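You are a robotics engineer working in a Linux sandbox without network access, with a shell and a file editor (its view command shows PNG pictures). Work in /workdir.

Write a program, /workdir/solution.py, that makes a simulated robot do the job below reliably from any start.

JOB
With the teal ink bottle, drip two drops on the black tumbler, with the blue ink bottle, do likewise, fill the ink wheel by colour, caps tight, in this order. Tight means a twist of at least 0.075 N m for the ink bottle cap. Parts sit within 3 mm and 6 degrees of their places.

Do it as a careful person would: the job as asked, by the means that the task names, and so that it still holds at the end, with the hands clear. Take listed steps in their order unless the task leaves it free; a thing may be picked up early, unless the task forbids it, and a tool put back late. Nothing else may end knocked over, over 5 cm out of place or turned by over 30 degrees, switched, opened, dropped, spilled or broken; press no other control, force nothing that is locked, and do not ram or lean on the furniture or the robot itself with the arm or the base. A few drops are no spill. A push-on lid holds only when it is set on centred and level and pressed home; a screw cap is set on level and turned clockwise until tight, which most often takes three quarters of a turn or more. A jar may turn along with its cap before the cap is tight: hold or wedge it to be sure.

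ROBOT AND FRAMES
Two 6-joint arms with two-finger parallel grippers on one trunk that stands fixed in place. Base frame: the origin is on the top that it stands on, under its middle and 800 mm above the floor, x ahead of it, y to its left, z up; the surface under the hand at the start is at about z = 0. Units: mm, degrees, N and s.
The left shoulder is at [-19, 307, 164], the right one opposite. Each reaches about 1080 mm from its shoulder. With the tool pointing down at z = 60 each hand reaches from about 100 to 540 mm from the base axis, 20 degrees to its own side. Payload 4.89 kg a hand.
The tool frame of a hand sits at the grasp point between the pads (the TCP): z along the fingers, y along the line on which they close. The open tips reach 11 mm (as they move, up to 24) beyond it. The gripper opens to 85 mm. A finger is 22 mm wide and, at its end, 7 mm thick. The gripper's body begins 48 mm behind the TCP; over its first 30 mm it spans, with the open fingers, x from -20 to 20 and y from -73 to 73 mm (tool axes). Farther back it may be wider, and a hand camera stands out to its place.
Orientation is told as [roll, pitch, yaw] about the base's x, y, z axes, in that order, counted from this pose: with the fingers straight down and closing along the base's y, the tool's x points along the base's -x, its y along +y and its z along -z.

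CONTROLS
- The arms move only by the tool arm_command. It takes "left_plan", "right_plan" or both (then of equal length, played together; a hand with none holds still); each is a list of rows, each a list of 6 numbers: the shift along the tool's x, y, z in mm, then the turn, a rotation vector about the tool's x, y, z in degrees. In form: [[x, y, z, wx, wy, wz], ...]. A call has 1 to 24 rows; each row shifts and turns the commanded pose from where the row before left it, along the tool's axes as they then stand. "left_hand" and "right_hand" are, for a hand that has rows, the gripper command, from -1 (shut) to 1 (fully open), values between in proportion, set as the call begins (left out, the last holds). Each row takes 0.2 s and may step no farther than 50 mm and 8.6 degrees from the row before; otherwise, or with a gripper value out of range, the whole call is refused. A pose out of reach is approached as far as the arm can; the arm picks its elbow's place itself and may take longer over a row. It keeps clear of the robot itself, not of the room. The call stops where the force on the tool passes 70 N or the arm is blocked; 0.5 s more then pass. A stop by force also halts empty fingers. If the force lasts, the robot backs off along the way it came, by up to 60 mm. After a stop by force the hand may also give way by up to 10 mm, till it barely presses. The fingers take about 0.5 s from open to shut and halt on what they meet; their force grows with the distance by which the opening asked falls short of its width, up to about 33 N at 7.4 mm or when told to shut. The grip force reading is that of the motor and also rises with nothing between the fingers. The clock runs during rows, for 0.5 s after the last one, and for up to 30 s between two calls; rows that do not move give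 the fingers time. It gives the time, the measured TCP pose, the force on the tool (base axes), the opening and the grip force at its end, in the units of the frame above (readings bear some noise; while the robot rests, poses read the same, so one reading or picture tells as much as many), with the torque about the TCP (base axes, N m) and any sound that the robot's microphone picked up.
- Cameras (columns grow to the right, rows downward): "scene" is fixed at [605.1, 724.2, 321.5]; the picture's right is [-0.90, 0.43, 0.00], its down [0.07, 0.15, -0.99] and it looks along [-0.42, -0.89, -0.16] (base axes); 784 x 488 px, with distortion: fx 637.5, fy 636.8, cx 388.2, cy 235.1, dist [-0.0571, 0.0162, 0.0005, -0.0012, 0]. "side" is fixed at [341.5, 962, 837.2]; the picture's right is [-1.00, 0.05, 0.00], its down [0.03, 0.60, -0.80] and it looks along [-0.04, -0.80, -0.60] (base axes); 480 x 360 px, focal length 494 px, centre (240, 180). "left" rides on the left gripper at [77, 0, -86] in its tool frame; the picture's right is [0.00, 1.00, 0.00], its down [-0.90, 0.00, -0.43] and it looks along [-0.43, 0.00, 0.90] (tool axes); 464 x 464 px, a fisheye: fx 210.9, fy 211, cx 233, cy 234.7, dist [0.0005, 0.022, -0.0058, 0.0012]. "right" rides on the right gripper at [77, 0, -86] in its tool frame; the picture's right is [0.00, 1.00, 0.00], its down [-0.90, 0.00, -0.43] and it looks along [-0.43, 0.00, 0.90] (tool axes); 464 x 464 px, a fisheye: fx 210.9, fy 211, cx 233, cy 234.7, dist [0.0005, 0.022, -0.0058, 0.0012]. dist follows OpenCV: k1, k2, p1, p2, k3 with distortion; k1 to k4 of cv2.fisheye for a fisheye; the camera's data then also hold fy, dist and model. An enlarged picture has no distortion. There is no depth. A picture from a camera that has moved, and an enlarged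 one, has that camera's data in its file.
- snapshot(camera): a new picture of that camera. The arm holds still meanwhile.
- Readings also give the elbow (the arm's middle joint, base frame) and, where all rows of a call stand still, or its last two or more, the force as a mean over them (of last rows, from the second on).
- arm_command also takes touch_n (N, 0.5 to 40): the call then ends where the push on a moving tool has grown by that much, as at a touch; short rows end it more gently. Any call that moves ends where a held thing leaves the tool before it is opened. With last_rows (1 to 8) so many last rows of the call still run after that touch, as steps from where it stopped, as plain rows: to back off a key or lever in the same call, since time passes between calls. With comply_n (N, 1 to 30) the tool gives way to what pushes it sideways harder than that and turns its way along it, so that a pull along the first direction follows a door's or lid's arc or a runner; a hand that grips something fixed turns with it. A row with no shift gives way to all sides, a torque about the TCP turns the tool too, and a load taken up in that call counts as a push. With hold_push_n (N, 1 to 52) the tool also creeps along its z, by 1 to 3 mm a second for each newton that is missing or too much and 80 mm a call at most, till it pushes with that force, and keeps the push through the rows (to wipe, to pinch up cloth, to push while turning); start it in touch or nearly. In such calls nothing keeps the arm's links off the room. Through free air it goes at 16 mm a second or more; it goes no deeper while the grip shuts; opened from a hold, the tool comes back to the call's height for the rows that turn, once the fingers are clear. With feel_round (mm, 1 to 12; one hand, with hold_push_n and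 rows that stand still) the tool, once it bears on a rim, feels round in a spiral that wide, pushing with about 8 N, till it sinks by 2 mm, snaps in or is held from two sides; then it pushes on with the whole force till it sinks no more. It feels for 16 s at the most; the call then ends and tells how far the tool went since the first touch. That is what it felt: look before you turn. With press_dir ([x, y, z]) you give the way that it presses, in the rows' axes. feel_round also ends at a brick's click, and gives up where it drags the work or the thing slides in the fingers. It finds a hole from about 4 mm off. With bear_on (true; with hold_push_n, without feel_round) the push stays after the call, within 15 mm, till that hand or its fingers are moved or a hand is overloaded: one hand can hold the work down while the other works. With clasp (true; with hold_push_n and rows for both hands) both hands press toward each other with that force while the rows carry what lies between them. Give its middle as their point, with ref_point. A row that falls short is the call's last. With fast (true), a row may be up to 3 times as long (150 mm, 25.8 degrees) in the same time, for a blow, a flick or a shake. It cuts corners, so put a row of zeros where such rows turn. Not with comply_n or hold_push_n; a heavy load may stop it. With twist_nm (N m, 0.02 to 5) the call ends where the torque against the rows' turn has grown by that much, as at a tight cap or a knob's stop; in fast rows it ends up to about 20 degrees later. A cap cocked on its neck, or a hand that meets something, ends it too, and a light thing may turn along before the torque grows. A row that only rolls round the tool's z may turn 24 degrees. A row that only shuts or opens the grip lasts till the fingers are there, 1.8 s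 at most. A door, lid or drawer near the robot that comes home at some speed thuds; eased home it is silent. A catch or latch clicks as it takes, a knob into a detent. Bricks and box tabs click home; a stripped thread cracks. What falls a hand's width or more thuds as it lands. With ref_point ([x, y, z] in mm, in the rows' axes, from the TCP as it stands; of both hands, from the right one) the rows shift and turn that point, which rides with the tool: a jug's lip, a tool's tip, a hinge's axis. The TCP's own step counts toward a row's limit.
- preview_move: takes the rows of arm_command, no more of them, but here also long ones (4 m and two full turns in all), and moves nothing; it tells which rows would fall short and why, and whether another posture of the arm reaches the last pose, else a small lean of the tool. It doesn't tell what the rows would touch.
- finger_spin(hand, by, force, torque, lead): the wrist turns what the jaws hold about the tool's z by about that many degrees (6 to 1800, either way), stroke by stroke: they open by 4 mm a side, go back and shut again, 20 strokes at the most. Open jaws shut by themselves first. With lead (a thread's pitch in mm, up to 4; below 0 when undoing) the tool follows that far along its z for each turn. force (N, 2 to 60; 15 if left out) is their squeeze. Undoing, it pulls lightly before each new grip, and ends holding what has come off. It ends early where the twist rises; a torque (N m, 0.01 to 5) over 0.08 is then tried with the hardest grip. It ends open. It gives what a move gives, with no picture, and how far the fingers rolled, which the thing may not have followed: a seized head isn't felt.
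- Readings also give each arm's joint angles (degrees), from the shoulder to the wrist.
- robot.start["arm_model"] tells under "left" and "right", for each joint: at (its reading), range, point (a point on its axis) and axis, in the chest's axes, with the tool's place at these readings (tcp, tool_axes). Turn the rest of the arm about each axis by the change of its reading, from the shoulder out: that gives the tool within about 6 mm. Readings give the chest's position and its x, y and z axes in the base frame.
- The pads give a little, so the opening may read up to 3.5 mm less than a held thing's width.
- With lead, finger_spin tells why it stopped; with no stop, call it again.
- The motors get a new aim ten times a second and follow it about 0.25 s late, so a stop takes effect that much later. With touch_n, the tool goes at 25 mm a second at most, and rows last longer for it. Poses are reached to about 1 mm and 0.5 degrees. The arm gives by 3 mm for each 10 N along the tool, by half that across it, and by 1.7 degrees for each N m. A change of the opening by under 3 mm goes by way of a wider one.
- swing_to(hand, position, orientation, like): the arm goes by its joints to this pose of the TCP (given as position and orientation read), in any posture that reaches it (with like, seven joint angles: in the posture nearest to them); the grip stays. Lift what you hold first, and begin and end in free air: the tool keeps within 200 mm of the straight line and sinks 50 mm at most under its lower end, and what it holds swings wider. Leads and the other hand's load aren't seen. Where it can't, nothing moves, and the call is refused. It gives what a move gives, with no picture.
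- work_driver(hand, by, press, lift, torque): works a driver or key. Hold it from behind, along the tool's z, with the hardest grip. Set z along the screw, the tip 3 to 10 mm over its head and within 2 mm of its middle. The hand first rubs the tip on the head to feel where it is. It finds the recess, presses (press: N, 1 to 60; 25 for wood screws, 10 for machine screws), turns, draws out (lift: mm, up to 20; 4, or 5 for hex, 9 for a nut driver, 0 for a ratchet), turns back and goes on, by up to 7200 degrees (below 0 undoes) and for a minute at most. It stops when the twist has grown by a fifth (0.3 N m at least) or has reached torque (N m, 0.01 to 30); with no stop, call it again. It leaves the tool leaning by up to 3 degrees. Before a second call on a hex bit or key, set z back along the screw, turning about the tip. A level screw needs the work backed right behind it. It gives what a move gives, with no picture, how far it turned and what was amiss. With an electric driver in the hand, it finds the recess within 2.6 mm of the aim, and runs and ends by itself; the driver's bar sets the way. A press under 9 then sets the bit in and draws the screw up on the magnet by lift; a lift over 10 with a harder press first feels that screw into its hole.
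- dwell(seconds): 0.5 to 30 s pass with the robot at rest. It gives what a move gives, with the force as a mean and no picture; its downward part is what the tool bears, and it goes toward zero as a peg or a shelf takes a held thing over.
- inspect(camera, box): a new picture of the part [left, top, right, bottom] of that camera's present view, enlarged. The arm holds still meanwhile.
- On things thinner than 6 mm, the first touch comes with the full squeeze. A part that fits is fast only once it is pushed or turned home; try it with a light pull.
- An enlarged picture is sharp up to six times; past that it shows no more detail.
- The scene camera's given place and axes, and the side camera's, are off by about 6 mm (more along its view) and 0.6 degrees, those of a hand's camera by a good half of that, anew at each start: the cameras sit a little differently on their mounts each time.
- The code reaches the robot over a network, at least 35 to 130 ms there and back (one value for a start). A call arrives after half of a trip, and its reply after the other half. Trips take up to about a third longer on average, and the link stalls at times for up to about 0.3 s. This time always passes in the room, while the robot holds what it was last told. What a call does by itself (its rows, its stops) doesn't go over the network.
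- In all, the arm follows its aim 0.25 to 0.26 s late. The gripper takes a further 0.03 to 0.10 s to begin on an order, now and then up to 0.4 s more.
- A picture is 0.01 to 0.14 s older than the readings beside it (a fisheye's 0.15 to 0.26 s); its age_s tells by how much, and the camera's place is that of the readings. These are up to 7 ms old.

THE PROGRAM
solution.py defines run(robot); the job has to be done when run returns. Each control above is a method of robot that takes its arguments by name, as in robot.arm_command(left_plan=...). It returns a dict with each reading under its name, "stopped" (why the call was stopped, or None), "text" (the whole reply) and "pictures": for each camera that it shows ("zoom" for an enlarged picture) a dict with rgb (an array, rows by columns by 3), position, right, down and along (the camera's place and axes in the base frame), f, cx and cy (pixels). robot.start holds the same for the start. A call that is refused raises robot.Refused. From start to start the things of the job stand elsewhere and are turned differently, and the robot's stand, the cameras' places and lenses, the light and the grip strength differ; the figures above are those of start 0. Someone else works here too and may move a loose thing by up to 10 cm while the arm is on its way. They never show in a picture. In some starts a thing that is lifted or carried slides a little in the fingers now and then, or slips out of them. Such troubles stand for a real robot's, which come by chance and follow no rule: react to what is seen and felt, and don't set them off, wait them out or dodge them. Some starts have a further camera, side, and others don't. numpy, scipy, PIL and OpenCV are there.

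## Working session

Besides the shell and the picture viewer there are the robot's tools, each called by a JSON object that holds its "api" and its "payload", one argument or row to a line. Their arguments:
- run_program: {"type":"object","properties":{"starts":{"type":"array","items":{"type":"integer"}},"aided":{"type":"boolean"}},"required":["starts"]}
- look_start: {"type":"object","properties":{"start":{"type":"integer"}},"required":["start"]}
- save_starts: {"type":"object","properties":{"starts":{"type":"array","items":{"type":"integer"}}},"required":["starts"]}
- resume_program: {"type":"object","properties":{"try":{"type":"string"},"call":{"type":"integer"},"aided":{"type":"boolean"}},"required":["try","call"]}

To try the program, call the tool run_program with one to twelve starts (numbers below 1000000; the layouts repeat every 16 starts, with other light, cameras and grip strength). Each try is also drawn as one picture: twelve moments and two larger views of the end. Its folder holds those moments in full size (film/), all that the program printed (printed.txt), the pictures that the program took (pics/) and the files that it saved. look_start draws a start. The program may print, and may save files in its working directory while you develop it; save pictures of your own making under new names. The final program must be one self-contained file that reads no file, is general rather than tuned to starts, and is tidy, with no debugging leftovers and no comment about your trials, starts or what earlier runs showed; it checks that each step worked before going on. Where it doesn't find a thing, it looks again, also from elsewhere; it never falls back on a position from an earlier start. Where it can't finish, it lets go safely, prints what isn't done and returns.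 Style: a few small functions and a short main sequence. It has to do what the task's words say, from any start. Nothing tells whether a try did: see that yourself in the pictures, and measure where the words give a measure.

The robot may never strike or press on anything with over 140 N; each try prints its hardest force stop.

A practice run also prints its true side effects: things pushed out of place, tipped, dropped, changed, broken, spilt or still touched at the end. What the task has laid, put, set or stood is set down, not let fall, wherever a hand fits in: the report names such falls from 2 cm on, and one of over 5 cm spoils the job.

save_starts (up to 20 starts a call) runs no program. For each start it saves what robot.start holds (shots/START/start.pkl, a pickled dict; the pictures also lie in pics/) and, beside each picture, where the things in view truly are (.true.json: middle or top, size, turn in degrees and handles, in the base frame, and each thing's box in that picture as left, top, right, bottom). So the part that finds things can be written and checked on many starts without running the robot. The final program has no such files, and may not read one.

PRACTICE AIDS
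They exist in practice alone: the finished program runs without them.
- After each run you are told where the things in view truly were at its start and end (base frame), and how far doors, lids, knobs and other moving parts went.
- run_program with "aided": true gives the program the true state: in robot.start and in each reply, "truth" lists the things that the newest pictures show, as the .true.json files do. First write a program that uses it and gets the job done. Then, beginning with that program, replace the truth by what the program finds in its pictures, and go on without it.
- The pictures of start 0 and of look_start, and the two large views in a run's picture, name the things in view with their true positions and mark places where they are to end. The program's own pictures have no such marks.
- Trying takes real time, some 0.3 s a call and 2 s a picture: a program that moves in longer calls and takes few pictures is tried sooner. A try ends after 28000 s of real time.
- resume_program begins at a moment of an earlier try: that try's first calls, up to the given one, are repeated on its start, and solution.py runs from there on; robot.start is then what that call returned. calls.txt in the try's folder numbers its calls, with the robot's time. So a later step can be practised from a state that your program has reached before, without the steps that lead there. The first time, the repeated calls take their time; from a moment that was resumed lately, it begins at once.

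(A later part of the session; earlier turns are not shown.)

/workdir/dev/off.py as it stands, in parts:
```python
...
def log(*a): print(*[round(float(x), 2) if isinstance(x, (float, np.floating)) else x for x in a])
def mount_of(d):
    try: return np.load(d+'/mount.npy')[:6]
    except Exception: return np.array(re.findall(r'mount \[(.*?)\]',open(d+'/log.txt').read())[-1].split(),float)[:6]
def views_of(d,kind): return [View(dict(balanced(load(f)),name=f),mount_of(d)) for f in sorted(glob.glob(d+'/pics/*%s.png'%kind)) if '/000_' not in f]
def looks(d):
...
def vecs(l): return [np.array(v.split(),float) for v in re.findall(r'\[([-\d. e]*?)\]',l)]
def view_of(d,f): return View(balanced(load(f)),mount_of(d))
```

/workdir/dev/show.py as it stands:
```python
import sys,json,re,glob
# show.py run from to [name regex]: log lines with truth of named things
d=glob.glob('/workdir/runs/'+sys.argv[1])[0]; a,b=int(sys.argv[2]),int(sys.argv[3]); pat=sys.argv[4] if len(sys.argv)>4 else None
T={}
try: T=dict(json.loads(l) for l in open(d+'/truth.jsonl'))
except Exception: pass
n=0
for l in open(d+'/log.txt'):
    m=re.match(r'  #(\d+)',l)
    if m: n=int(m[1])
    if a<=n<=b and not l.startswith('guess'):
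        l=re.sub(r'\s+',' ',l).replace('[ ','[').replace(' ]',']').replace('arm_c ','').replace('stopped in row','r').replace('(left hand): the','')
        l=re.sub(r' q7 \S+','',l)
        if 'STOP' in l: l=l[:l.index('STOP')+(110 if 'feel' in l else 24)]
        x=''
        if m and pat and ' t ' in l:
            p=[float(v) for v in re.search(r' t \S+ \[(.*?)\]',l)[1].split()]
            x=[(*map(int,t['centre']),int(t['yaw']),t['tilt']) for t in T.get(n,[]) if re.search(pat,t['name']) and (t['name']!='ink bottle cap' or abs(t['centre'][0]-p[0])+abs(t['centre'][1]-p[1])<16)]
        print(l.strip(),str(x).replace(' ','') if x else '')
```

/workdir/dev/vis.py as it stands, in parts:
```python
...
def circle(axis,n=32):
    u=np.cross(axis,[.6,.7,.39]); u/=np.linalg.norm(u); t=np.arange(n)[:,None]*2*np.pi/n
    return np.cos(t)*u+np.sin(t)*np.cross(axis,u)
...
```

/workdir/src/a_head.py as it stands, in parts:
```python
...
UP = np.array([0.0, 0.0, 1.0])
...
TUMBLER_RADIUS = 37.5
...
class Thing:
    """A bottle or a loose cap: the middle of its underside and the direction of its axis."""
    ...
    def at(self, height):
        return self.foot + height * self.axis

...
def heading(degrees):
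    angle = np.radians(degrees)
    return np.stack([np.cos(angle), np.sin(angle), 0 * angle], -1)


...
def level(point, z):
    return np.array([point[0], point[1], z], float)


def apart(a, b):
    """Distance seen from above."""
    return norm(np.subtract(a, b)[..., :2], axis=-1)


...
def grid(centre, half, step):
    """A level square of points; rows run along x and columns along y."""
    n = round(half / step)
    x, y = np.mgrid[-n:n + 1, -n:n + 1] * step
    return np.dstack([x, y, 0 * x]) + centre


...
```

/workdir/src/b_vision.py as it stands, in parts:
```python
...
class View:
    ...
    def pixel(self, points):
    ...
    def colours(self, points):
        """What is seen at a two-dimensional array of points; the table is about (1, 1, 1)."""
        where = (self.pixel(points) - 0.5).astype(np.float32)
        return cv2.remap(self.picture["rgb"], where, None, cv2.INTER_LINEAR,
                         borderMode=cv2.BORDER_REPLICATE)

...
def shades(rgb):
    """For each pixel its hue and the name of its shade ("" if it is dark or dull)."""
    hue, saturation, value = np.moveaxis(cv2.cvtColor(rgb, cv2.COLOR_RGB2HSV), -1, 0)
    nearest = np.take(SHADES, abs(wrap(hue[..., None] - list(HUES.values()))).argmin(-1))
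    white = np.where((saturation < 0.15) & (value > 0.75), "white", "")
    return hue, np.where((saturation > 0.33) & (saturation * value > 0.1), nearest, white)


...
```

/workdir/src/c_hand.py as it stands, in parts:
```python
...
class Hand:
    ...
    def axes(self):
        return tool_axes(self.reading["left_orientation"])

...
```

```bash
cd /workdir && ls runs | tail -8; python3 dev/show.py '023_start44' 50 135 | cut -c1-200
```

```text
020_start28
021_start18
022_start18
023_start32
023_start33
023_start35
023_start44
024_start33
#50 plan=6 t 80.8 [214.3 -200.1 190.5] [-0.2 0. 70.1] F [-0.9 -0.3 0.7] M 0.01 w 14.9 g 27.1 
#51 plan=17 t 85.0 [185.1 -15.3 101.1] [0.2 0. -20.1] F [-0.5 0.6 -0.3] M 0.0 w 14.9 g 26.9 
#52 plan=2 t 86.0 [182.6 -15. 100.9] [0.2 0. -20.1] F [-1. -0.8 -1.4] M 0.01 w 14.9 g 26.7 
#53 plan=7 touch_n=3 t 88.0 [182.6 -15.2 79.3] [0.2 0. -20.1] F [-0.2 0.9 1.4] M 0.01 w 14.9 g 26.8 STOP r 7  force on the t 
#54 plan=1 hand=30.9 t 89.0 [182.6 -15.2 79.3] [0.2 0. -20.1] F [-0.4 -0.2 -0.1] M 0.02 w 30.2 g 0.0 
#55 plan=4 t 90.4 [182. -14.5 134.6] [0.2 0. -20.1] F [0.7 -0.2 0.4] M 0.02 w 30.2 g 0.0 
#56 plan=17 hand=46.0 t 94.4 [262.3 -44.3 134.8] [0.5 70. -19.3] F [0.3 -0.6 -0.3] M 0.0 w 46.3 g 0.0 
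#57 inspect 
locate open teal 0.61 [182.46 -14.72 0.] [184.46 -14.79 0.] [0. 0. 1.] 
#58 plan=5 t 96.2 [189.4 -15.6 114.5] [0.5 70. -19.3] F [-0.6 -0.5 0.8] M -0.03 w 46.3 g 0.1 
#59 plan=2 t 97.2 [188.8 -16.9 114.1] [0.5 69.9 -19.3] F [-0.6 -0.7 1.] M 0.02 w 46.3 g 0.0 
#60 plan=18 touch_n=5 t 101.4 [188.1 -16.6 32.6] [0.5 69.9 -19.3] F [-0.2 0.1 -0.3] M -0.01 w 46.3 g 0.0 
#61 plan=1 hand=26.0 t 103.0 [188.1 -16.6 32.6] [0.5 69.9 -19.4] F [-0.1 -1.3 0.2] M -0.01 w 27.9 g 3.1 
#62 plan=1 hand=34.0 t 104.1 [188.1 -16.6 32.6] [0.5 69.9 -19.4] F [0.2 0. 0.] M 0.0 w 33.6 g 0.1 
#63 plan=1 hand=25.8 t 105.1 [188.2 -16.6 32.6] [0.5 69.9 -19.4] F [0.1 0. -0.7] M 0.02 w 28.1 g 2.6 
#64 plan=1 hand=34.0 t 106.1 [188.2 -16.6 32.5] [0.5 69.9 -19.4] F [-0.1 -0.1 -0.2] M 0.03 w 34.7 g 0.1 
#65 plan=1 hand=25.5 t 107.1 [188.2 -16.7 32.5] [0.5 69.9 -19.4] F [0.4 -0.1 0.1] M 0.02 w 28.1 g 5.4 
#66 plan=8 t 109.4 [187.9 -16. 189.9] [0.5 69.9 -19.4] F [0.1 -0.3 -0.8] M 0.01 w 28.1 g 5.1 
#67 plan=5 t 111.1 [328.4 58.9 260.7] [-0.8 70.3 -1.] F [0.5 -0.3 -0.2] M -0.05 w 28.1 g 3.9 
#68 plan=24 t 116.5 [327.4 60.5 230.4] [-30.3 -66.6 -147.7] F [0.4 0.4 -0.5] M -0.02 w 28.1 g 5.0 
#69 plan=2 t 117.5 [327.4 60.5 230.5] [-30.4 -66.5 -147.6] F [0.8 0.9 -0.8] M -0.01 w 28.1 g 4.5 
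#70 inspect 
#71 plan=2 hand=25.3 t 118.7 [327.4 60.5 230.4] [-30.4 -66.5 -147.6] F [-0.1 -0.3 0.5] M 0.02 w 28.1 g 4.6 
#72 plan=2 hand=25.1 t 119.7 [327.4 60.5 230.4] [-30.4 -66.5 -147.6] F [-0.5 -0.4 0.6] M -0.01 w 28.1 g 5.1 
#73 plan=2 hand=24.9 t 120.7 [327.4 60.5 230.4] [-30.4 -66.5 -147.6] F [-0.2 0.4 -0.9] M 0.0 w 28.1 g 4.4 
#74 plan=2 hand=24.7 t 121.7 [327.4 60.5 230.4] [-30.4 -66.5 -147.6] F [-0.2 -0.3 -0.3] M -0.02 w 28.1 g 4.4 
#75 plan=2 hand=24.5 t 122.8 [327.4 60.5 230.4] [-30.4 -66.5 -147.6] F [-0.3 0.5 -0.4] M 0.0 w 28.1 g 5.2 
#76 plan=2 hand=24.3 t 123.8 [327.4 60.5 230.5] [-30.4 -66.5 -147.6] F [1.1 -0.1 0.5] M 0.02 w 28.1 g 4.9 
#77 plan=2 hand=24.1 t 124.8 [327.4 60.5 230.4] [-30.4 -66.5 -147.6] F [1.1 0.1 0.3] M 0.0 w 28.1 g 7.1 
#78 inspect 
blot 0 7.1 
#79 plan=2 hand=23.9 t 126.0 [327.4 60.5 230.4] [-30.4 -66.5 -147.6] F [-0.1 -0.1 -0.3] M 0.04 w 28.1 g 7.5 
#80 plan=2 hand=23.7 t 127.0 [327.4 60.5 230.4] [-30.4 -66.5 -147.6] F [0.4 0.5 -0.6] M 0.01 w 28.1 g 7.3 
#81 plan=2 hand=23.5 t 128.0 [327.4 60.5 230.3] [-30.4 -66.5 -147.6] F [0.7 -0.3 -0.3] M 0.02 w 28.1 g 10.1 
#82 inspect 
blot 193 10.1 
#83 plan=5 t 129.8 [327.5 89.6 230.7] [-29.4 -66.8 -148.5] F [0.7 0.9 -0.5] M -0.03 w 28.1 g 10.2 
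#84 inspect 
#85 plan=2 hand=23.3 t 130.9 [327.5 89.5 230.7] [-29.4 -66.8 -148.5] F [-0.1 -0.2 0.5] M 0.0 w 28.1 g 10.0 
#86 plan=2 hand=23.1 t 131.9 [327.5 89.5 230.7] [-29.4 -66.8 -148.5] F [0.8 0.2 -0.4] M 0.01 w 28.1 g 10.2 
#87 plan=2 hand=22.9 t 132.9 [327.5 89.5 230.7] [-29.4 -66.8 -148.5] F [-0.3 -0.1 -0.5] M 0.03 w 28.1 g 10.9 
#88 plan=2 hand=22.7 t 134.0 [327.5 89.5 230.7] [-29.4 -66.8 -148.5] F [0.3 0. -0.6] M -0.04 w 28.1 g 9.7 
#89 plan=2 hand=22.5 t 135.0 [327.5 89.5 230.6] [-29.4 -66.8 -148.5] F [0.5 -0.1 -0.3] M 0.02 w 28.1 g 13.2 
#90 inspect 
blot 0 13.2 
#91 plan=2 hand=22.3 t 136.2 [327.5 89.5 230.6] [-29.4 -66.8 -148.5] F [-0.4 -0.1 -0.1] M 0.02 w 28.1 g 12.9 
#92 plan=2 hand=22.1 t 137.2 [327.5 89.5 230.6] [-29.4 -66.8 -148.5] F [-0.2 -0.2 -0.7] M 0.01 w 28.1 g 13.3 
#93 plan=2 hand=21.9 t 138.2 [327.5 89.5 230.6] [-29.4 -66.8 -148.5] F [0.2 -0.2 0.1] M -0.03 w 28.1 g 12.9 
#94 plan=2 hand=21.7 t 139.2 [327.5 89.5 230.6] [-29.4 -66.8 -148.5] F [-0.5 0. 0.5] M 0.01 w 28.1 g 13.3 
#95 plan=2 hand=21.5 t 140.2 [327.5 89.5 230.6] [-29.4 -66.8 -148.5] F [0. -0.5 -0.4] M -0.01 w 28.1 g 12.5 
#96 plan=2 hand=21.3 t 141.3 [327.5 89.5 231.] [-29.4 -66.8 -148.5] F [0. 0.1 -0.6] M 0.03 w 28.1 g 15.8 
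#97 inspect 
blot 165 15.8 
#98 plan=24 t 146.8 [326. 89.2 261.4] [-0.6 70.1 -0.8] F [-0.4 -0.2 -0.3] M 0.0 w 28.1 g 15.8 
#99 snapshot 
#100 plan=11 t 149.9 [187.1 -15.1 53.7] [0.2 69.7 -19.7] F [-0.6 -0.1 -0.5] M -0.02 w 28.1 g 16.0 
#101 plan=2 t 150.9 [186.9 -15.9 54.4] [0.2 69.8 -19.7] F [-0.3 -0.5 0.4] M -0.02 w 28.1 g 15.4 
#102 plan=7 touch_n=3 t 152.8 [186.3 -16.6 32.5] [0.2 69.8 -19.7] F [-0.3 -0.3 0.7] M 0.04 w 28.1 g 15.7 STOP r 6  force on the t 
#103 plan=1 hand=44.1 t 153.9 [186.3 -16.6 32.4] [0.2 69.8 -19.7] F [0.5 -0.1 0.] M -0.01 w 44.4 g 0.0 
#104 plan=6 t 155.7 [186.7 -17.3 135.8] [0.2 69.7 -19.7] F [0.4 -0.8 -0.1] M 0.01 w 44.4 g 0.0 
#105 plan=17 hand=35.0 t 159.8 [206.2 -254.3 132.8] [0. 0.4 -20.1] F [-0.4 0.5 0.5] M 0.04 w 35.4 g 0.0 
#106 inspect 
locate open blue 0.51 [206.25 -253.75 0.] [206.54 -253.76 0.] [0. 0. 1.] 
#107 plan=2 t 160.9 [206.2 -254.3 114.7] [0. 0.4 -20.1] F [0.5 -0.1 1.] M -0.02 w 35.4 g 0.1 
#108 plan=9 touch_n=5 t 163.3 [206.5 -252.7 78.7] [0. 0.3 -20.1] F [1.3 0. -0.2] M 0.0 w 35.4 g 0.1 
#109 plan=1 hand=0.0 t 164.4 [206.5 -252.7 78.7] [0. 0.4 -20.1] F [0.5 0. -0.2] M 0.0 w 14.8 g 26.4 
#110 plan=6 t 166.2 [206. -252.8 190.6] [0. 0.3 -20.1] F [0. 0.6 -0.3] M 0.01 w 14.8 g 26.5 
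#111 plan=10 t 169.0 [220. -24.9 100.4] [0.1 -0.2 -20.1] F [0.1 -0.5 -1.4] M 0.0 w 14.8 g 26.3 
#112 plan=2 t 170.0 [221.5 -24.1 100.8] [0.1 -0.1 -20.1] F [-0.3 -0.7 -0.5] M -0.01 w 14.8 g 27.5 
#113 plan=7 touch_n=3 t 171.9 [223. -24.3 78.8] [0.1 -0.1 -20.1] F [-0.2 0.5 1.4] M 0.04 w 14.8 g 26.7 STOP r 6  force on the t 
#114 plan=1 hand=30.8 t 172.9 [222.9 -24.3 78.7] [0.1 -0.1 -20.1] F [-0.1 0.4 -0.2] M -0.03 w 30.4 g 0.1 
#115 plan=4 t 174.3 [222.6 -23.7 134.8] [0.1 -0.1 -20.1] F [-0.8 0. 0.2] M -0.05 w 30.4 g 0.1 
#116 plan=17 hand=46.0 t 178.4 [301.2 -53.5 135.3] [-0.2 70.3 -20.] F [0.1 -0.1 0.2] M 0.01 w 46.6 g 0.1 
#117 inspect 
locate open blue 0.43 [222.46 -24.72 0.] [225.87 -24.06 0.] [0. 0. 1.] 
#118 plan=5 t 180.2 [231.6 -26.6 113.5] [-0.1 70.2 -20.] F [0.8 -0.3 0.3] M -0.02 w 46.6 g 0.0 
#119 plan=2 t 181.2 [231.1 -25.5 113.4] [-0.2 70.2 -20.] F [0. -0.9 0.1] M -0.03 w 46.6 g 0.1 
#120 plan=18 touch_n=5 t 185.4 [230.6 -25.5 33.8] [-0.1 70.2 -20.] F [-0.2 0.3 -0.3] M 0.0 w 46.6 g 0.0 
#121 plan=1 hand=26.0 t 187.0 [230.8 -25.7 32.9] [-0.1 70.2 -20.] F [-0.6 -0.2 -0.8] M 0.0 w 28.0 g 3.2 
#122 plan=1 hand=34.0 t 188.1 [230.8 -25.7 32.9] [-0.1 70.2 -20.] F [0.5 0.1 -0.8] M 0.01 w 34.4 g 0.1 
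#123 plan=1 hand=25.8 t 189.1 [230.8 -25.7 32.8] [-0.1 70.2 -20.] F [-0.1 0.4 -0.1] M 0.0 w 28.2 g 5.0 
#124 plan=8 t 191.3 [230.4 -24.3 190.4] [-0.1 70. -20.] F [0.7 -0.4 0.3] M -0.01 w 28.2 g 4.8 
#125 plan=6 t 193.1 [328.7 117.9 261.3] [0.1 70. 0.2] F [-0.3 -0.1 0.] M 0.02 w 28.2 g 4.8 
#126 plan=24 t 198.5 [329.2 120.1 232.1] [-29.9 -66.8 -148.] F [0.6 1.2 -0.5] M 0.01 w 28.2 g 4.8 
#127 plan=2 t 199.5 [329.2 120.1 232.] [-30.1 -66.7 -147.9] F [0.2 -1. 0.5] M 0.01 w 28.2 g 4.7 
#128 inspect 
#129 plan=2 hand=25.6 t 200.7 [329.3 120.1 232.1] [-30.1 -66.7 -147.9] F [-0.5 -0.1 -0.4] M -0.03 w 28.2 g 4.1 
#130 plan=2 hand=25.4 t 201.7 [329.3 120.1 232.] [-30.1 -66.7 -147.9] F [0.8 -0.1 -0.9] M 0.03 w 28.2 g 4.0 
#131 plan=2 hand=25.2 t 202.7 [329.2 120.1 232.] [-30.1 -66.7 -147.9] F [-0.2 1.2 0.] M 0.01 w 28.2 g 4.9 
#132 plan=2 hand=25.0 t 203.7 [329.3 120.1 232.1] [-30.1 -66.7 -147.9] F [-0.7 0. -0.6] M -0.04 w 28.2 g 4.1 
#133 plan=2 hand=24.8 t 204.8 [329.2 120.1 232.] [-30.1 -66.7 -147.9] F [-0.2 0.9 0.2] M 0.02 w 28.2 g 4.4 
#134 plan=2 hand=24.6 t 205.8 [329.2 120.1 232.] [-30.1 -66.7 -147.9] F [-0.1 -0.4 -0.9] M 0.0 w 28.2 g 7.5 
#135 inspect 
blot 0 7.5 
```

```bash
cd /workdir && cat runs/023_start44/printed.txt | head -30; ls runs/023_start44; cat dev/last.sh dev/mont.py dev/cam.py; nproc; free -g
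```

```text
a thing is not where it was
a thing has slipped in the fingers
calls.txt
film
film.png
log.txt
pics
printed.txt
solution.py
truth.jsonl
#!/bin/bash
# montage of the newest run's pictures: last.sh cols size
d=$(ls -d /workdir/runs/* | tail -1)
python3 /workdir/dev/mont.py /workdir/view/a.png $1 $2 $(ls $d/pics/*.png | grep -v /000_ | tail -n +${3:-1} | head -${4:-999})
import cv2,numpy as np,sys,glob
# usage: mont.py out cols size files...
out,cols,size=sys.argv[1],int(sys.argv[2]),int(sys.argv[3])
ims=[]
for f in sys.argv[4:]:
    i=cv2.imread(f); s=size/i.shape[1]
    i=cv2.resize(i,None,fx=s,fy=s,interpolation=cv2.INTER_CUBIC if s>1 else cv2.INTER_AREA)
    i=cv2.resize(i,(size,i.shape[0]))
    cv2.putText(i,f.split('/')[-3][:14]+'/'+f.split('/')[-1][:-4] if f.count('/')>1 else f,(3,12),0,0.4,(0,255,255),1)
    ims.append(i)
while len(ims)%cols: ims.append(np.zeros((1,size,3),np.uint8))
rows=[]
for k in range(0,len(ims),cols):
    h=max(i.shape[0] for i in ims[k:k+cols])
    rows.append(np.hstack([np.pad(i,((0,h-i.shape[0]),(0,0),(0,0))) for i in ims[k:k+cols]]))
cv2.imwrite(out,np.vstack(rows))
import numpy as np, cv2, json
def load(f):
    d=json.load(open(f[:-4]+'.json'))
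    for k in ('position','right','down','along','dist'):
        if k in d: d[k]=np.array(d[k],float)
    d['rgb']=cv2.imread(f)[:,:,::-1].copy(); return d
def project(pic,P):
    d=np.asarray(P,float)-pic['position']; x,y,z=d@pic['right'],d@pic['down'],d@pic['along']
    if pic.get('model')=='fisheye':
        r=np.hypot(x,y)+1e-9; t=np.arctan2(r,z); k=pic['dist']
        s=t*(1+k[0]*t**2+k[1]*t**4+k[2]*t**6+k[3]*t**8)/r
    else: s=1/z
    return np.stack([pic['cx']+pic['f']*x*s,pic['cy']+pic.get('fy',pic['f'])*y*s],-1)
def plane(pic,o,u,v,nu,nv):
    a,b=np.meshgrid(np.arange(nu),np.arange(nv))
    m=project(pic,np.array(o)+a[...,None]*np.array(u)+b[...,None]*np.array(v)).astype(np.float32)
    return cv2.remap(pic['rgb'],m[...,0]-.5,m[...,1]-.5,cv2.INTER_CUBIC)
2
               total        used        free      shared  buff/cache   available
Mem:               3           0           3           0           0           3
Swap:              0           0           0
```

```bash
cd /workdir && cat > dev/t12.py <<'E'
exec(open('/workdir/dev/off.py').read())
d='/workdir/runs/023_start44'
L=[x for x in looks(d) if 68<x[0]<160 and not x[2].startswith('locate')]
ims=[]
for n,f,l,t,pose in L[:12]:
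    v=view_of(d,f); im=np.uint8(np.clip(v.picture['rgb']**0.6*255,0,255))[:,:,::-1].copy()
    print(n,f[-14:],im.shape,l[:20],v.eye,v.axes[:,2], v.picture['f'])
    p=vecs(pose)[0]
    for dx in (-20,-10,0,10,20,30):
        q=v.pixel(np.array([350+dx,p[1]+15,96+np.sqrt(37.5**2-dx**2)])); cv2.circle(im,tuple(int(a) for a in q),2,(0,0,255) if dx else (0,255,255),-1)
    im=cv2.resize(im,(380,380)); cv2.putText(im,'%d %s'%(n,l[:14]),(3,14),0,0.5,(0,255,255)); ims.append(im)
cv2.imwrite('view/a.png',np.vstack([np.hstack(ims[i:i+4]) for i in range(0,12,4)]))
print([x for x in L[0][3] if 'tumb' in x['name'] or 'teal' in x['name']])
E
python3 dev/t12.py
```

```text
70 s/087_zoom.png (464, 464, 3)   #71 arm_c plan=2 h [434.38  80.24 188.  ] [-0.99 -0.08  0.09] 183.8
78 s/096_zoom.png (464, 464, 3) blot 0 7.1 [434.38  80.14 187.9 ] [-0.99 -0.08  0.09] 183.8
82 s/100_zoom.png (464, 464, 3) blot 193 10.1 [434.38  80.14 187.8 ] [-0.99 -0.08  0.09] 183.3
84 s/103_zoom.png (464, 464, 3)   #85 arm_c plan=2 h [434.28 108.53 188.07] [-0.99 -0.08  0.09] 181.2
90 s/109_zoom.png (464, 464, 3) blot 0 13.2 [434.28 108.53 188.07] [-0.99 -0.08  0.09] 181.2
97 s/117_zoom.png (464, 464, 3) blot 165 15.8 [434.28 108.53 188.47] [-0.99 -0.08  0.09] 181.2
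128 s/154_zoom.png (464, 464, 3)   #129 arm_c plan=2  [436.37 139.43 189.58] [-0.99 -0.08  0.09] 183.3
135 s/161_zoom.png (464, 464, 3) blot 0 7.5 [436.37 139.43 189.48] [-0.99 -0.08  0.09] 183.3
142 s/169_zoom.png (464, 464, 3) blot 91 10.3 [436.37 139.43 189.48] [-0.99 -0.08  0.09] 183.3
144 s/171_zoom.png (464, 464, 3)   #145 arm_c plan=2  [436.18 169.33 188.98] [-0.99 -0.08  0.09] 183.3
150 s/177_zoom.png (464, 464, 3) blot 0 13.4 [436.07 169.33 188.88] [-0.99 -0.08  0.09] 182.7
154 s/182_zoom.png (464, 464, 3) blot 107 15.7 [436.08 169.33 188.88] [-0.99 -0.08  0.09] 182.7
[{'name': 'teal ink bottle', 'centre': [330.0, 63.0, 219.0], 'size': [29.0, 29.0, 86.0], 'yaw': 132.0, 'tilt': 138, 'foot_top_z': [173.0, 264.0]}, {'name': 'black tumbler', 'centre': [350.0, 135.0, 96.0], 'size': [75.0, 75.0, 217.0], 'yaw': 0.0, 'tilt': 90, 'foot_top_z': [56.0, 135.0]}]
```

View /workdir/view/a.png

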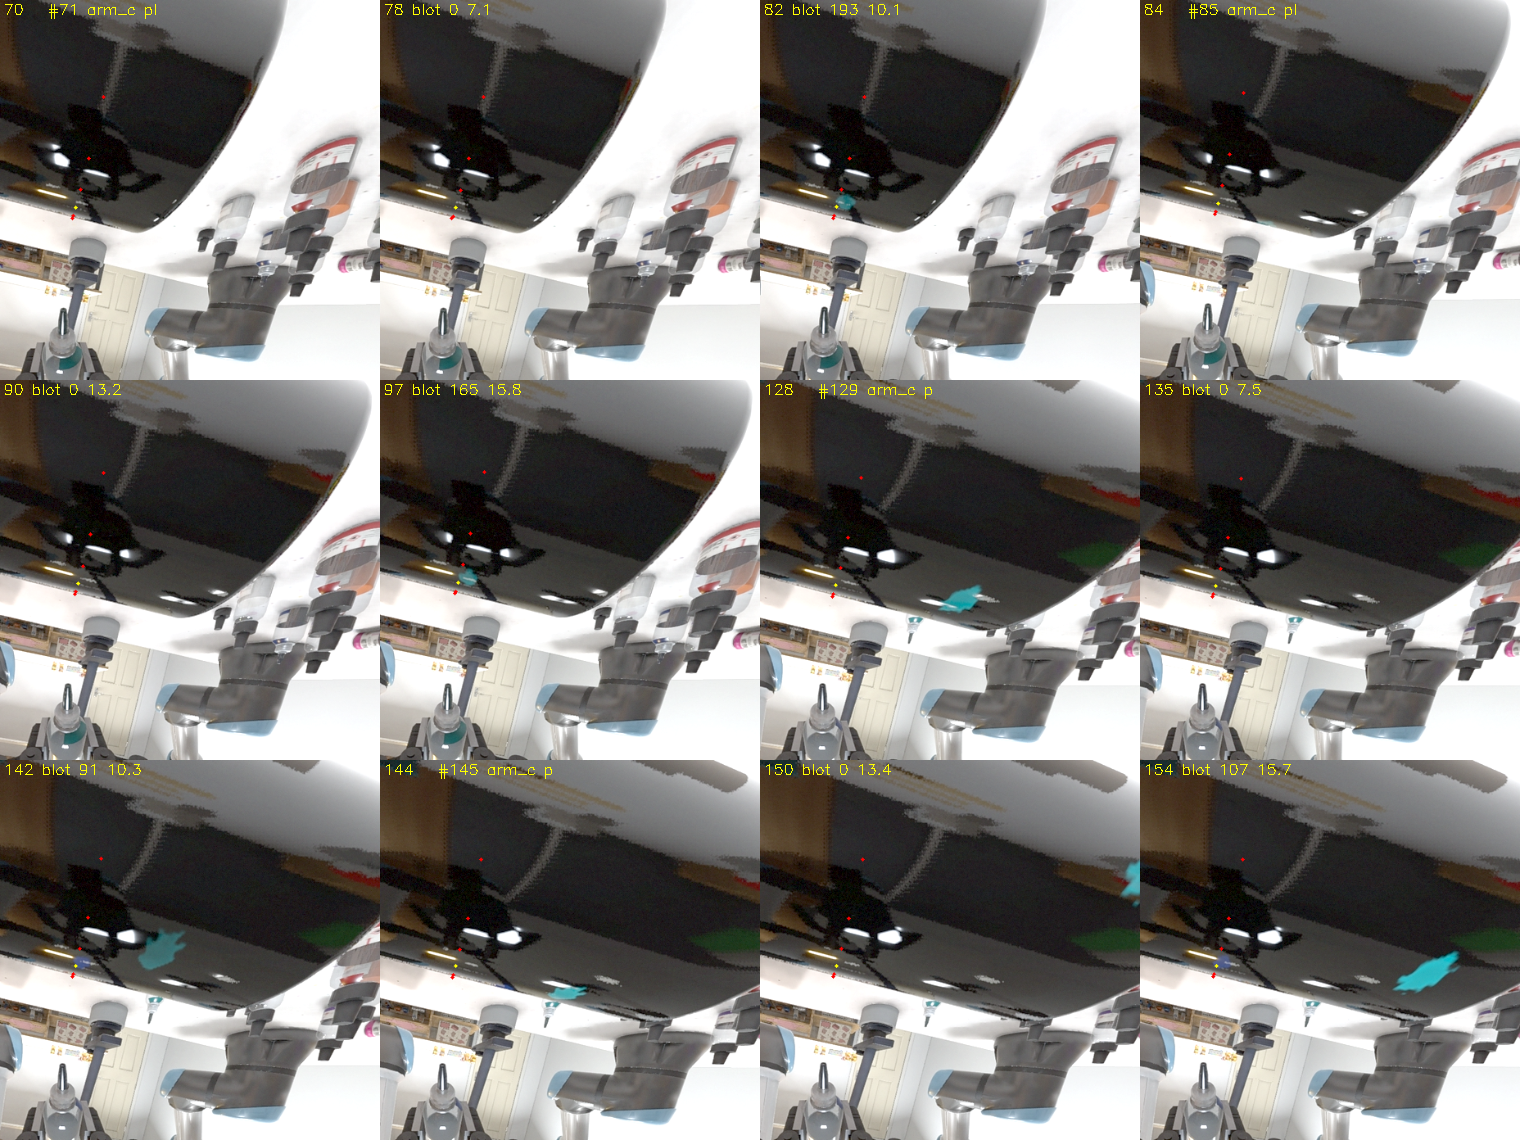

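```bash
cd /workdir && cat > dev/t13.py <<'E'
exec(open('/workdir/dev/off.py').read())
def tint(view, top):
    points = grid(0, 26, 0.5)[24:, 34:-34]
    points[..., 2] = np.sqrt(TUMBLER_RADIUS ** 2 - points[..., 0] ** 2) - TUMBLER_RADIUS
    red, _, blue = np.moveaxis(cv2.GaussianBlur(view.colours(top + points), (0, 0), 2), -1, 0)
    return (blue - red)/(blue+red+0.1), blue-red
for d in sorted(glob.glob('/workdir/runs/023_*')):
    near,far=vecs([l for l in open(d+'/log.txt') if l.startswith('tumbler')][0])
    print(d,near,far); out=[]
    for n,f,l,t,pose in looks(d):
        p,o=vecs(pose)[:2]
        if o[1]>-50 or f is None: continue
        k=round((p[1]+16-near[1]-50)/30); top=near+[0,50+30*k,37.5]
        a,b=tint(view_of(d,f),top)
        if not l.startswith('blot'): a0,b0=a,b; out.append('\n  k%d'%k); continue
        out.append('%s:%.2f/%.3f'%(l[5:].replace(' ','@'),(a-a0).max(),(b-b0).max()))
    print(*out)
E
python3 dev/t13.py
```

```text
/workdir/runs/023_start32 [346.11  76.41 100.  ] [354.99 311.77 100.  ]

  k0 0@5.2:0.03/0.031 0@7.8:0.02/0.024 111@9.9:0.44/0.214 
  k1 0@11.8:0.02/0.022 68@16.4:0.48/0.175 
  k2 0@6.1:0.03/0.020 13@8.1:0.44/0.132 0@9.9:0.03/0.019 31@12.5:0.47/0.165 40@16.7:0.03/0.021 0@20.6:0.26/0.103 
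  k2 528@7.8:0.62/0.167 
  k3 100@10.0:0.51/0.154
/workdir/runs/023_start33 [347.5   19.55  96.  ] [350.14 255.26  96.  ]

  k0 0@5.8:0.02/0.012 167@12.1:0.51/0.207 
  k1 143@16.4:0.55/0.218 
  k2 0@6.2:0.03/0.029 31@9.4:0.34/0.181 0@12.9:0.05/0.057 49@16.1:0.36/0.201 39@20.0:0.36/0.195 67@26.6:0.34/0.191 
  k3 119@33.0:0.50/0.224
/workdir/runs/023_start35 [346.1   19.06  96.  ] [350.05 257.46  96.  ]

  k0 0@6.8:0.04/0.013 0@9.0:0.03/0.005 71@11.7:0.37/0.196 
  k1 0@11.9:0.03/0.028 55@14.2:0.39/0.179 91@19.0:0.46/0.183 
  k2 0@6.4:0.02/0.018 24@9.2:0.33/0.207 0@11.3:0.02/0.014 48@13.7:0.36/0.219 37@18.4:0.34/0.213 35@23.8:0.34/0.205 
  k2 198@7.3:0.02/0.025 
  k3 0@9.0:0.04/0.020 63@11.4:0.44/0.235
/workdir/runs/023_start44 [347.46  20.28  96.  ] [347.83 258.2   96.  ]

  k0 0@7.1:0.03/0.010 193@10.1:0.60/0.248 
  k1 0@13.2:0.04/0.026 165@15.8:0.49/0.232 
  k2 0@7.5:0.04/0.025 91@10.3:0.45/0.251 
  k3 0@13.4:0.05/0.038 107@15.7:0.43/0.240
```

```bash
cd /workdir && for r in 32 33 35 44; do echo == $r; grep -E 'hand=(1[6-9]|2[0-9])\.|^blot|TROUBLE|locate open' runs/023_start$r/log.txt | grep -vE 'plan=([3-9]|[12][0-9])' | awk '/^blot/{printf "[B%s] ",$2;next} /TROUBLE|locate/{printf "\n%s\n",$0;next} {for(i=1;i<=NF;i++){if($i~/^hand=/)h=substr($i,6); if($i=="g")g=$(i+1); if($i=="w")w=$(i+1)}; if (w>26) printf "%s:%s ",h,g}' ; done | cut -c1-1200
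```

```text
== 32

locate open teal 0.55 [ 211.25 -150.      0.  ] [ 211.07 -151.      0.  ] [0. 0. 1.]

locate open teal 0.58 [181.11  41.41   0.  ] [183.78  41.71   0.  ] [0. 0. 1.]
26.0:3.0 25.8:2.1 25.4:3.9 25.2:4.1 25.0:3.7 24.8:3.6 24.6:3.5 24.4:3.6 24.2:3.2 24.0:5.2 [B0] 23.8:5.3 23.6:5.4 23.4:7.8 [B0] 23.2:7.9 23.0:8.0 22.8:7.9 22.6:7.2 22.4:9.9 [B111] 22.2:10.2 22.0:9.9 21.8:9.8 21.6:9.8 21.4:10.2 21.2:11.8 [B0] 21.0:12.6 20.8:12.3 20.6:12.1 20.4:12.0 20.2:12.2 20.0:12.5 19.8:11.9 19.6:16.4 [B68] 
locate open blue 0.49 [ 211.25 -207.5     0.  ] [ 209.94 -206.84    0.  ] [0. 0. 1.]

locate open blue 0.45 [221.11  31.41   0.  ] [229.09  33.93   0.  ] [0. 0. 1.]
26.0:3.5 25.8:3.7 25.6:3.8 25.4:3.1 25.2:3.2 25.0:2.7 24.8:3.2 24.6:6.1 [B0] 24.4:5.8 24.2:5.6 24.0:6.5 23.8:6.2 23.6:5.7 23.4:8.1 [B13] 23.2:7.9 23.0:8.5 22.8:8.2 22.6:8.6 22.4:7.7 22.2:9.9 [B0] 22.0:10.1 21.8:12.5 [B31] 21.6:11.7 21.4:11.4 21.2:11.9 21.0:11.7 20.8:12.7 20.6:12.3 20.4:12.2 20.2:12.6 20.0:11.7 19.8:12.0 19.6:12.2 19.4:16.7 [B40] 19.2:16.6 19.0:16.6 18.8:15.7 18.6:16.6 18.4:20.6 [B0] 18.2:20.8 18.0:20.3 17.8:20.6 17.6:20.5 17.4:20.1 17.2:20.5 17.0:19.8 16.8:20.7 16.6:21.2 16.4:20.6 16.2:20.5 
TROUBLE no drop has come

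locate open blue 0.42 [212.5   28.75   0.  ] [211.49  28.48   0.  ] [0. 0. 1.]

locate open blue 0.48 [211.11  21.41   0.  ] [214.64  22.07   0.  ] [0. 0. 1.]
26.0:3.0 25.8:4.0 25.6:3.9 25.4:3.7 25.2:3.8 25.0:3.9 24.8:3.7 24.6:3.6 24.4:4.3 24.2:5.4 24.0:5.5 23.8:5.6 23.6:7.8 [B528] 23.4:7.8 23.2:8.0 23.0:7.6 22.8:8.0 22.6:10.0 [B100] 
locate open teal 0.51 [178.75  41.25   0.  ] [179.31  42.52   0.  ] [0. 0. 1.]

locate open blue 0.57 [211.11  21.41   0.  ] [208.63  22.21   0.  ] [0. 0. 1.]
29.0:0.1 28.4:0.1 28.2:0.1 28.4:0.0 28.3:0.1 
TROUBLE a thing is not where it was
28.6:0.2 28.2:0.1 27.9:0.1 27.9:0.1 == 33

locate open teal 0.56 [ 226.25 -186.25    0.  ] [ 226.65 -186.07    0.  ] [0. 0. 1.]

locate open teal 0.6 [182.5  -15.45   0.  ] [187.65 -17.04   0.  ] [0. 0. 1.]
26.0:4.2 25.8:3.3 25.6:5.8 [B0] 25.4:6.2 25.2:6.3 25.0:5.7 24.8:5.7 24.6:12.1 [B167] 24.4:12.3 24.2:12.0 24.0:11.8 23.8:12.3 23.6:12.1 23.4:16.4 [B143] 
locate open blue 0.58 [ 212.5 -242.5    0. ] [ 211.87 -241.74    0.  ] [0. 0. 1.]

locate open blue 0.43 [222.5  -25.45   0.  ] [223.62 -28.23   0.  ] [0. 0. 1.]
26.0:12.6 27.1:1.9 26.7:26.3 29.8:0.0 29.1:0.1 28.5:0.0 
TROUBLE the fingers find no gentle hold

locate open blue 0.64 [220.   -26.25   0.  ] [220.74 -27.09   0.  ] [0. 0. 1.]

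locate open blue 0.53 [212.5  -35.45   0.  ] [216.07 -37.06   0.  ] [0. 0. 1.]
26.0:4.1 25.8:3.8 25.6:6.2 [B0] 25.4:6.3 25.2:9.4 [B31] 25.0:9.2 24.8:8.8 24.6:9.8 24.4:8.6 24.2:9.4 24.0:12.9 [B0] 23.8:13.1 23.6:12.8 23.4:16.1 [B49] 23.2:16.3 23.0:16.5 22.8:20.0 [B39] 22.6:19.6 22.4:19.8 22.2:20.2 22.0:19.9 21.8:20.2 21.6:20.0 21.4:20.3 21.2:26.6 [B67] 21.0:26.6 20.8:26.1 20.6:26.5 20.4:26.3 20.2:26.0 20.0:33.0 [B119] 
locate open teal 0.49 [177.5  -13.75   0.  ] [177.34 -13.48   0.  ] [0. 0. 1.]

locate open blue 0.5 [212.5  -35.45   0.  ] [209.35 -32.91   0.  ] [0. 0. 1.]
27.7:0.1 28.5:0.0 28.4:0.0 
TROUBLE a thing is not where it was
27.4:0.0 28.6:0.1 28.9:0.0 28.2:0.1 
TROUBLE the cap does not go on its neck
== 35

locate open teal 0.55 [ 211.25 -202.5     0.  ] [ 211.17 -202.32    0.  ] [0. 0. 1.]

locate open teal 0.56 [181.1  -15.94   0.  ] [183.69 -13.05   0.  ] [0. 0. 1.]
26.0:4.9 25.8:4.7 25.6:4.5 25.4:5.1 25.2:6.8 [B0] 25.0:7.3 24.8:7.0 24.6:9.0 [B0] 24.4:9.2 24.2:8.8 24.0:11.7 [B71] 23.8:11.9 [B0] 23.6:11.8 23.4:14.2 [B55] 23.2:14.2 23.0:14.0 22.8:13.8 22.6:13.7 22.4:14.0 22.2:14.2 22.0:14.0 21.8:19.0 [B91] 
locate open blue 0.52 [ 228.75 -267.5     0.  ] [ 229.47 -267.07    0.  ] [0. 0. 1.]

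locate open blue 0.47 [221.1  -25.94   0.  ] [225.11 -28.5    0.  ] [0. 0. 1.]
26.0:4.1 25.8:4.1 25.6:6.4 [B0] 25.4:6.7 25.2:6.9 25.0:6.4 24.8:6.0 24.6:9.2 [B24] 24.4:8.9 24.2:9.4 24.0:11.3 [B0] 23.8:11.3 23.6:11.2 23.4:13.7 [B48] 23.2:14.1 23.0:13.8 22.8:14.0 22.6:13.8 22.4:14.0 22.2:18.4 [B37] 22.0:19.3 21.8:18.6 21.6:18.6 21.4:18.8 21.2:23.8 [B35] 21.0:23.0 20.8:23.3 20.6:23.3 20.4:23.7 20.2:23.3 20.0:23.7 19.8:22.8 19.6:23.0 19.4:23.1 19.2:23.7 19.0:23.5 18.8:23.4 18.6:23.7 18.4:23.7 18.2:23.4 18.0:23.5 17.8:23.9 17.6:23.4 17.4:23.2 17.2:23.1 17.0:23.2 16.8:23.7 16.6:23.0 16.4:23.9 16.2:24.1 
TROUBLE no drop has come

locate open blue 0.51 [217.5 -22.5   0. ] [219.24 -23.01   0.  ] [0. 0. 1.]

locate open blue 0.52 [211.1  -35.94   0.  ] [216.52 -38.38   0.  ] [0. 0. 1.]
26.0:6.1 25.8:6.0 25.6:6.5 25.4:5.5 25.2:6.9 25.0:7.3 [B198] 24.8:6.8 24.6:9.0 [B0] 24.4:8.9 24.2:9.6 24.0:11.4 [B63] 
TROUBLE the pink bottle is not in sight

TROUBLE the pink bottle is not in sight
== 44

locate open teal 0.51 [ 215.   -201.25    0.  ] [ 215.05 -200.97    0.  ] [0. 0. 1.]

locate open teal 0.61 [182.46 -14.72   0.  ] [184.46 -14.79   0.  ] [0. 0. 1.]
26.0:3.1 25.8:2.6 25.5:5.4 25.3:4.6 25.1:5.1 24.9:4.4 24.7:4.4 24.5:5.2 24.3:4.9 24.1:7.1 [B0] 23.9:7.5 23.7:7.3 23.5:10.1 [B193] 23.3:10.0 23.1:10.2 22.9:10.9 22.7:9.7 22.5:13.2 [B0] 22.3:12.9 22.1:13.3 21.9:12.9 21.7:13.3 21.5:12.5 21.3:15.8 [B165] 
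locate open blue 0.51 [ 206.25 -253.75    0.  ] [ 206.54 -253.76    0.  ] [0. 0. 1.]

locate open blue 0.43 [222.46 -24.72   0.  ] [225.87 -24.06   0.  ] [0. 0. 1.]
26.0:3.2 25.8:5.0 25.6:4.1 25.4:4.0 25.2:4.9 25.0:4.1 24.8:4.4 24.6:7.5 [B0] 24.4:7.7 24.2:6.7 24.0:7.6 23.8:7.4 23.6:7.5 23.4:10.3 [B91] 23.2:10.6 23.0:10.3 22.8:10.3 22.6:10.2 22.4:13.4 [B0] 22.2:13.1 22.0:12.9 21.8:15.7 [B107] 
locate open teal 0.45 [182.46 -14.72   0.  ] [180.52 -14.04   0.  ] [0. 0. 1.]

locate open blue 0.59 [222.46 -24.72   0.  ] [220.07 -23.9    0.  ] [0. 0. 1.]
28.5:0.1 29.0:0.0 28.2:0.0 28.0:0.1 27.9:0.1 
TROUBLE a thing is not where it was
28.2:0.0 
TROUBLE a thing has slipped in the fingers
28.9:0.1 28.7:0.2 28.6:0.0 
```

```bash
cd /workdir && cat > dev/t14.py <<'E'
exec(open('/workdir/dev/off.py').read())
ims=[]
for d in sorted(glob.glob('/workdir/runs/023_*')):
    k=0
    for n,f,l,t,pose in looks(d):
        if not l.startswith('colour') or k>=10: continue
        k+=1
        v=view_of(d,f); foot=vecs(l)[1]
        tr=min([x for x in t if 'bottle' in x['name'] and 'cap' not in x['name']],key=lambda x:apart(x['centre'],foot))
        im=np.uint8(np.clip(v.colours(grid(level(foot,50),19,0.25))*230,0,255))[:,:,::-1].copy()
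        cv2.circle(im,(76,76),int(13.1*4),(0,0,255),1) if 0 else 0
        cv2.putText(im,'%s>%s'%(tr['name'].split()[0],l.split()[-2]),(3,10),0,0.4,(0,0,255)); ims.append(im)
        th=Thing('capped',foot,UP)
        hues,names=shades(v.colours(th.at(50)+np.arange(11.8,13.1,0.3)[:,None,None]*heading(np.arange(0,360,3))))
        print(d[-2:],n,tr['name'].split()[0],tr['tilt'],l.split()[-2:],'err',(foot-tr['centre'])[:2],'eye',(v.eye-tr['centre']),{str(a):round(float(np.mean(names==a)),2) for a in np.unique(names)})
cv2.imwrite('view/a.png',np.vstack([np.hstack(ims[i:i+10]) for i in range(0,40,10)]))
E
python3 dev/t14.py
```

```text
32 28 white 0 ['white', '0'] err [ 0.03 -0.2 ] eye [  0.37   2.14 236.92] {'': 0.88, 'white': 0.12}
32 30 red 0 ['red', '0.84'] err [-0.09  1.22] eye [ -0.34   3.64 238.82] {'': 0.85, 'red': 0.14, 'white': 0.01}
32 32 teal 0 ['teal', '0.37'] err [-0.46 -0.07] eye [ -0.44   2.98 237.94] {'': 0.72, 'teal': 0.28}
32 34 orange 0 ['orange', '0.83'] err [0.38 0.34] eye [  0.56   4.58 236.04] {'': 0.62, 'orange': 0.38}
32 36 blue 0 ['blue', '2.76'] err [-0.68 -0.01] eye [ -0.45   4.74 240.22] {'': 0.78, 'blue': 0.23}
32 38 green 0 ['green', '2.1'] err [ 0.98 -0.08] eye [  2.45   2.34 241.12] {'': 0.79, 'green': 0.2, 'white': 0.01}
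32 40 purple 0 ['purple', '1.26'] err [-0.01 -0.58] eye [  3.96   4.28 236.44] {'': 0.94, 'purple': 0.06, 'white': 0.01}
32 42 yellow 0 ['yellow', '0.17'] err [ 0.1  -0.57] eye [ -1.02   5.87 240.43] {'': 0.58, 'gold': 0.01, 'white': 0.14, 'yellow': 0.26}
32 44 pink 0 ['gold', '1.3'] err [89.87 17.19] eye [ 88.95  17.66 237.43] {'': 0.56, 'gold': 0.44}
32 46 pink 0 ['pink', '1.2'] err [-0.23  0.08] eye [  0.47  -0.84 236.13] {'': 0.94, 'pink': 0.06}
33 27 white 0 ['white', '0'] err [ 0.21 -2.12] eye [  4.9    4.81 243.36] {'': 0.67, 'white': 0.33}
33 29 red 0 ['red', '2.17'] err [ 1.25 -0.2 ] eye [ 11.29  -3.6  243.1 ] {'': 0.8, 'red': 0.14, 'white': 0.06}
33 31 teal 0 ['teal', '0.73'] err [ 0.18 -0.56] eye [  3.69   1.2  245.41] {'': 0.71, 'teal': 0.26, 'white': 0.03}
33 33 orange 0 ['orange', '0.62'] err [ 1.5  -1.08] eye [  5.39  -0.19 242.89] {'': 0.58, 'orange': 0.32, 'white': 0.1}
33 35 blue 0 ['blue', '1.84'] err [0.42 0.04] eye [  8.19   2.6  245.2 ] {'': 0.75, 'blue': 0.24, 'white': 0.01}
33 37 yellow 0 ['yellow', '0.02'] err [ 0.86 -1.17] eye [  5.49  -3.1  243.28] {'': 0.54, 'gold': 0.0, 'white': 0.01, 'yellow': 0.45}
33 39 purple 0 ['purple', '4.25'] err [-0.5  -1.72] eye [  1.79   3.6  242.39] {'': 0.84, 'purple': 0.04, 'white': 0.12}
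33 41 pink 0 ['pink', '4.65'] err [ 0.52 -0.88] eye [  6.39  -1.4  243.19] {'': 0.86, 'pink': 0.12, 'white': 0.02}
33 43 green 0 ['green', '6.77'] err [ 0.86 -0.96] eye [ 11.09   3.4  242.68] {'': 0.65, 'green': 0.22, 'white': 0.13}
33 45 yellow 0 ['gold', '2.45'] err [-48.13 -86.25] eye [-42.61 -83.39 244.12] {'': 0.59, 'gold': 0.18, 'white': 0.23, 'yellow': 0.01}
35 27 white 0 ['white', '0'] err [-0.56  0.89] eye [  4.03   0.62 243.53] {'': 0.88, 'white': 0.12}
35 29 red 0 ['red', '0.9'] err [-0.36  0.05] eye [ -2.27   2.82 240.34] {'': 0.79, 'red': 0.14, 'white': 0.07}
35 31 teal 0 ['teal', '0.61'] err [ 0.33 -1.35] eye [  2.93  -1.88 244.83] {'': 0.72, 'teal': 0.28, 'white': 0.0}
35 33 blue 0 ['blue', '0.11'] err [-0.16 -0.42] eye [ -0.37  -1.68 237.63] {'': 0.78, 'blue': 0.21, 'white': 0.01}
35 35 yellow 0 ['yellow', '0.33'] err [ 1.04 -1.5 ] eye [  2.83   2.11 241.13] {'': 0.64, 'gold': 0.0, 'white': 0.04, 'yellow': 0.33}
35 37 purple 0 ['purple', '0.63'] err [ 0.36 -1.64] eye [  2.93  -1.08 244.23] {'': 0.83, 'purple': 0.08, 'white': 0.09}
35 39 orange 0 ['orange', '1.81'] err [ 0.71 -1.03] eye [  3.23  -0.48 246.63] {'': 0.56, 'orange': 0.39, 'white': 0.05}
35 41 green 0 ['green', '2.49'] err [-0.16 -1.98] eye [  1.73  -1.18 243.43] {'': 0.81, 'green': 0.13, 'white': 0.06}
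35 43 pink 0 ['white', '0'] err [ 0.08 -1.86] eye [  2.03  -1.38 243.73] {'': 0.98, 'pink': 0.01, 'white': 0.0}
35 45 green 0 ['gold', '2.11'] err [ 43.39 -72.33] eye [ 44.13 -70.68 244.03] {'': 0.69, 'gold': 0.28, 'white': 0.03, 'yellow': 0.0}
44 28 red 0 ['red', '0.36'] err [-0.15  0.28] eye [  5.07  -1.23 242.14] {'': 0.82, 'red': 0.14, 'white': 0.04}
44 30 white 0 ['white', '0'] err [ 1.61 -0.08] eye [  3.08  -1.53 241.64] {'': 0.78, 'white': 0.22}
44 32 orange 0 ['orange', '0.57'] err [0.68 1.16] eye [  3.85  -4.55 243.12] {'': 0.42, 'orange': 0.26, 'white': 0.32}
44 34 teal 0 ['teal', '0.42'] err [-0.32 -0.19] eye [  2.58  -1.83 241.24] {'': 0.71, 'teal': 0.28, 'white': 0.01}
44 36 blue 0 ['blue', '2.15'] err [-0.18 -0.38] eye [  2.25  -2.55 241.62] {'': 0.78, 'blue': 0.22}
44 38 green 0 ['green', '0.26'] err [ 0.58 -1.56] eye [  3.07  -1.53 243.14] {'': 0.79, 'green': 0.21}
44 40 purple 0 ['purple', '0.24'] err [ 0.5  -0.28] eye [  3.15  -2.15 241.62] {'': 0.85, 'purple': 0.09, 'white': 0.06}
44 42 yellow 0 ['yellow', '0.78'] err [-0.05  1.33] eye [  2.67  -1.54 242.22] {'': 0.62, 'gold': 0.03, 'white': 0.08, 'yellow': 0.27}
44 44 pink 91 ['pink', '2.77'] err [-42.52   2.48] eye [  0.47  -4.44 272.12] {'': 0.07, 'pink': 0.21, 'white': 0.71}
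44 328 pink 91 ['pink', '6.28'] err [10.05 41.53] eye [  4.66   0.76 270.42] {'': 0.23, 'gold': 0.02, 'pink': 0.04, 'white': 0.71}
```

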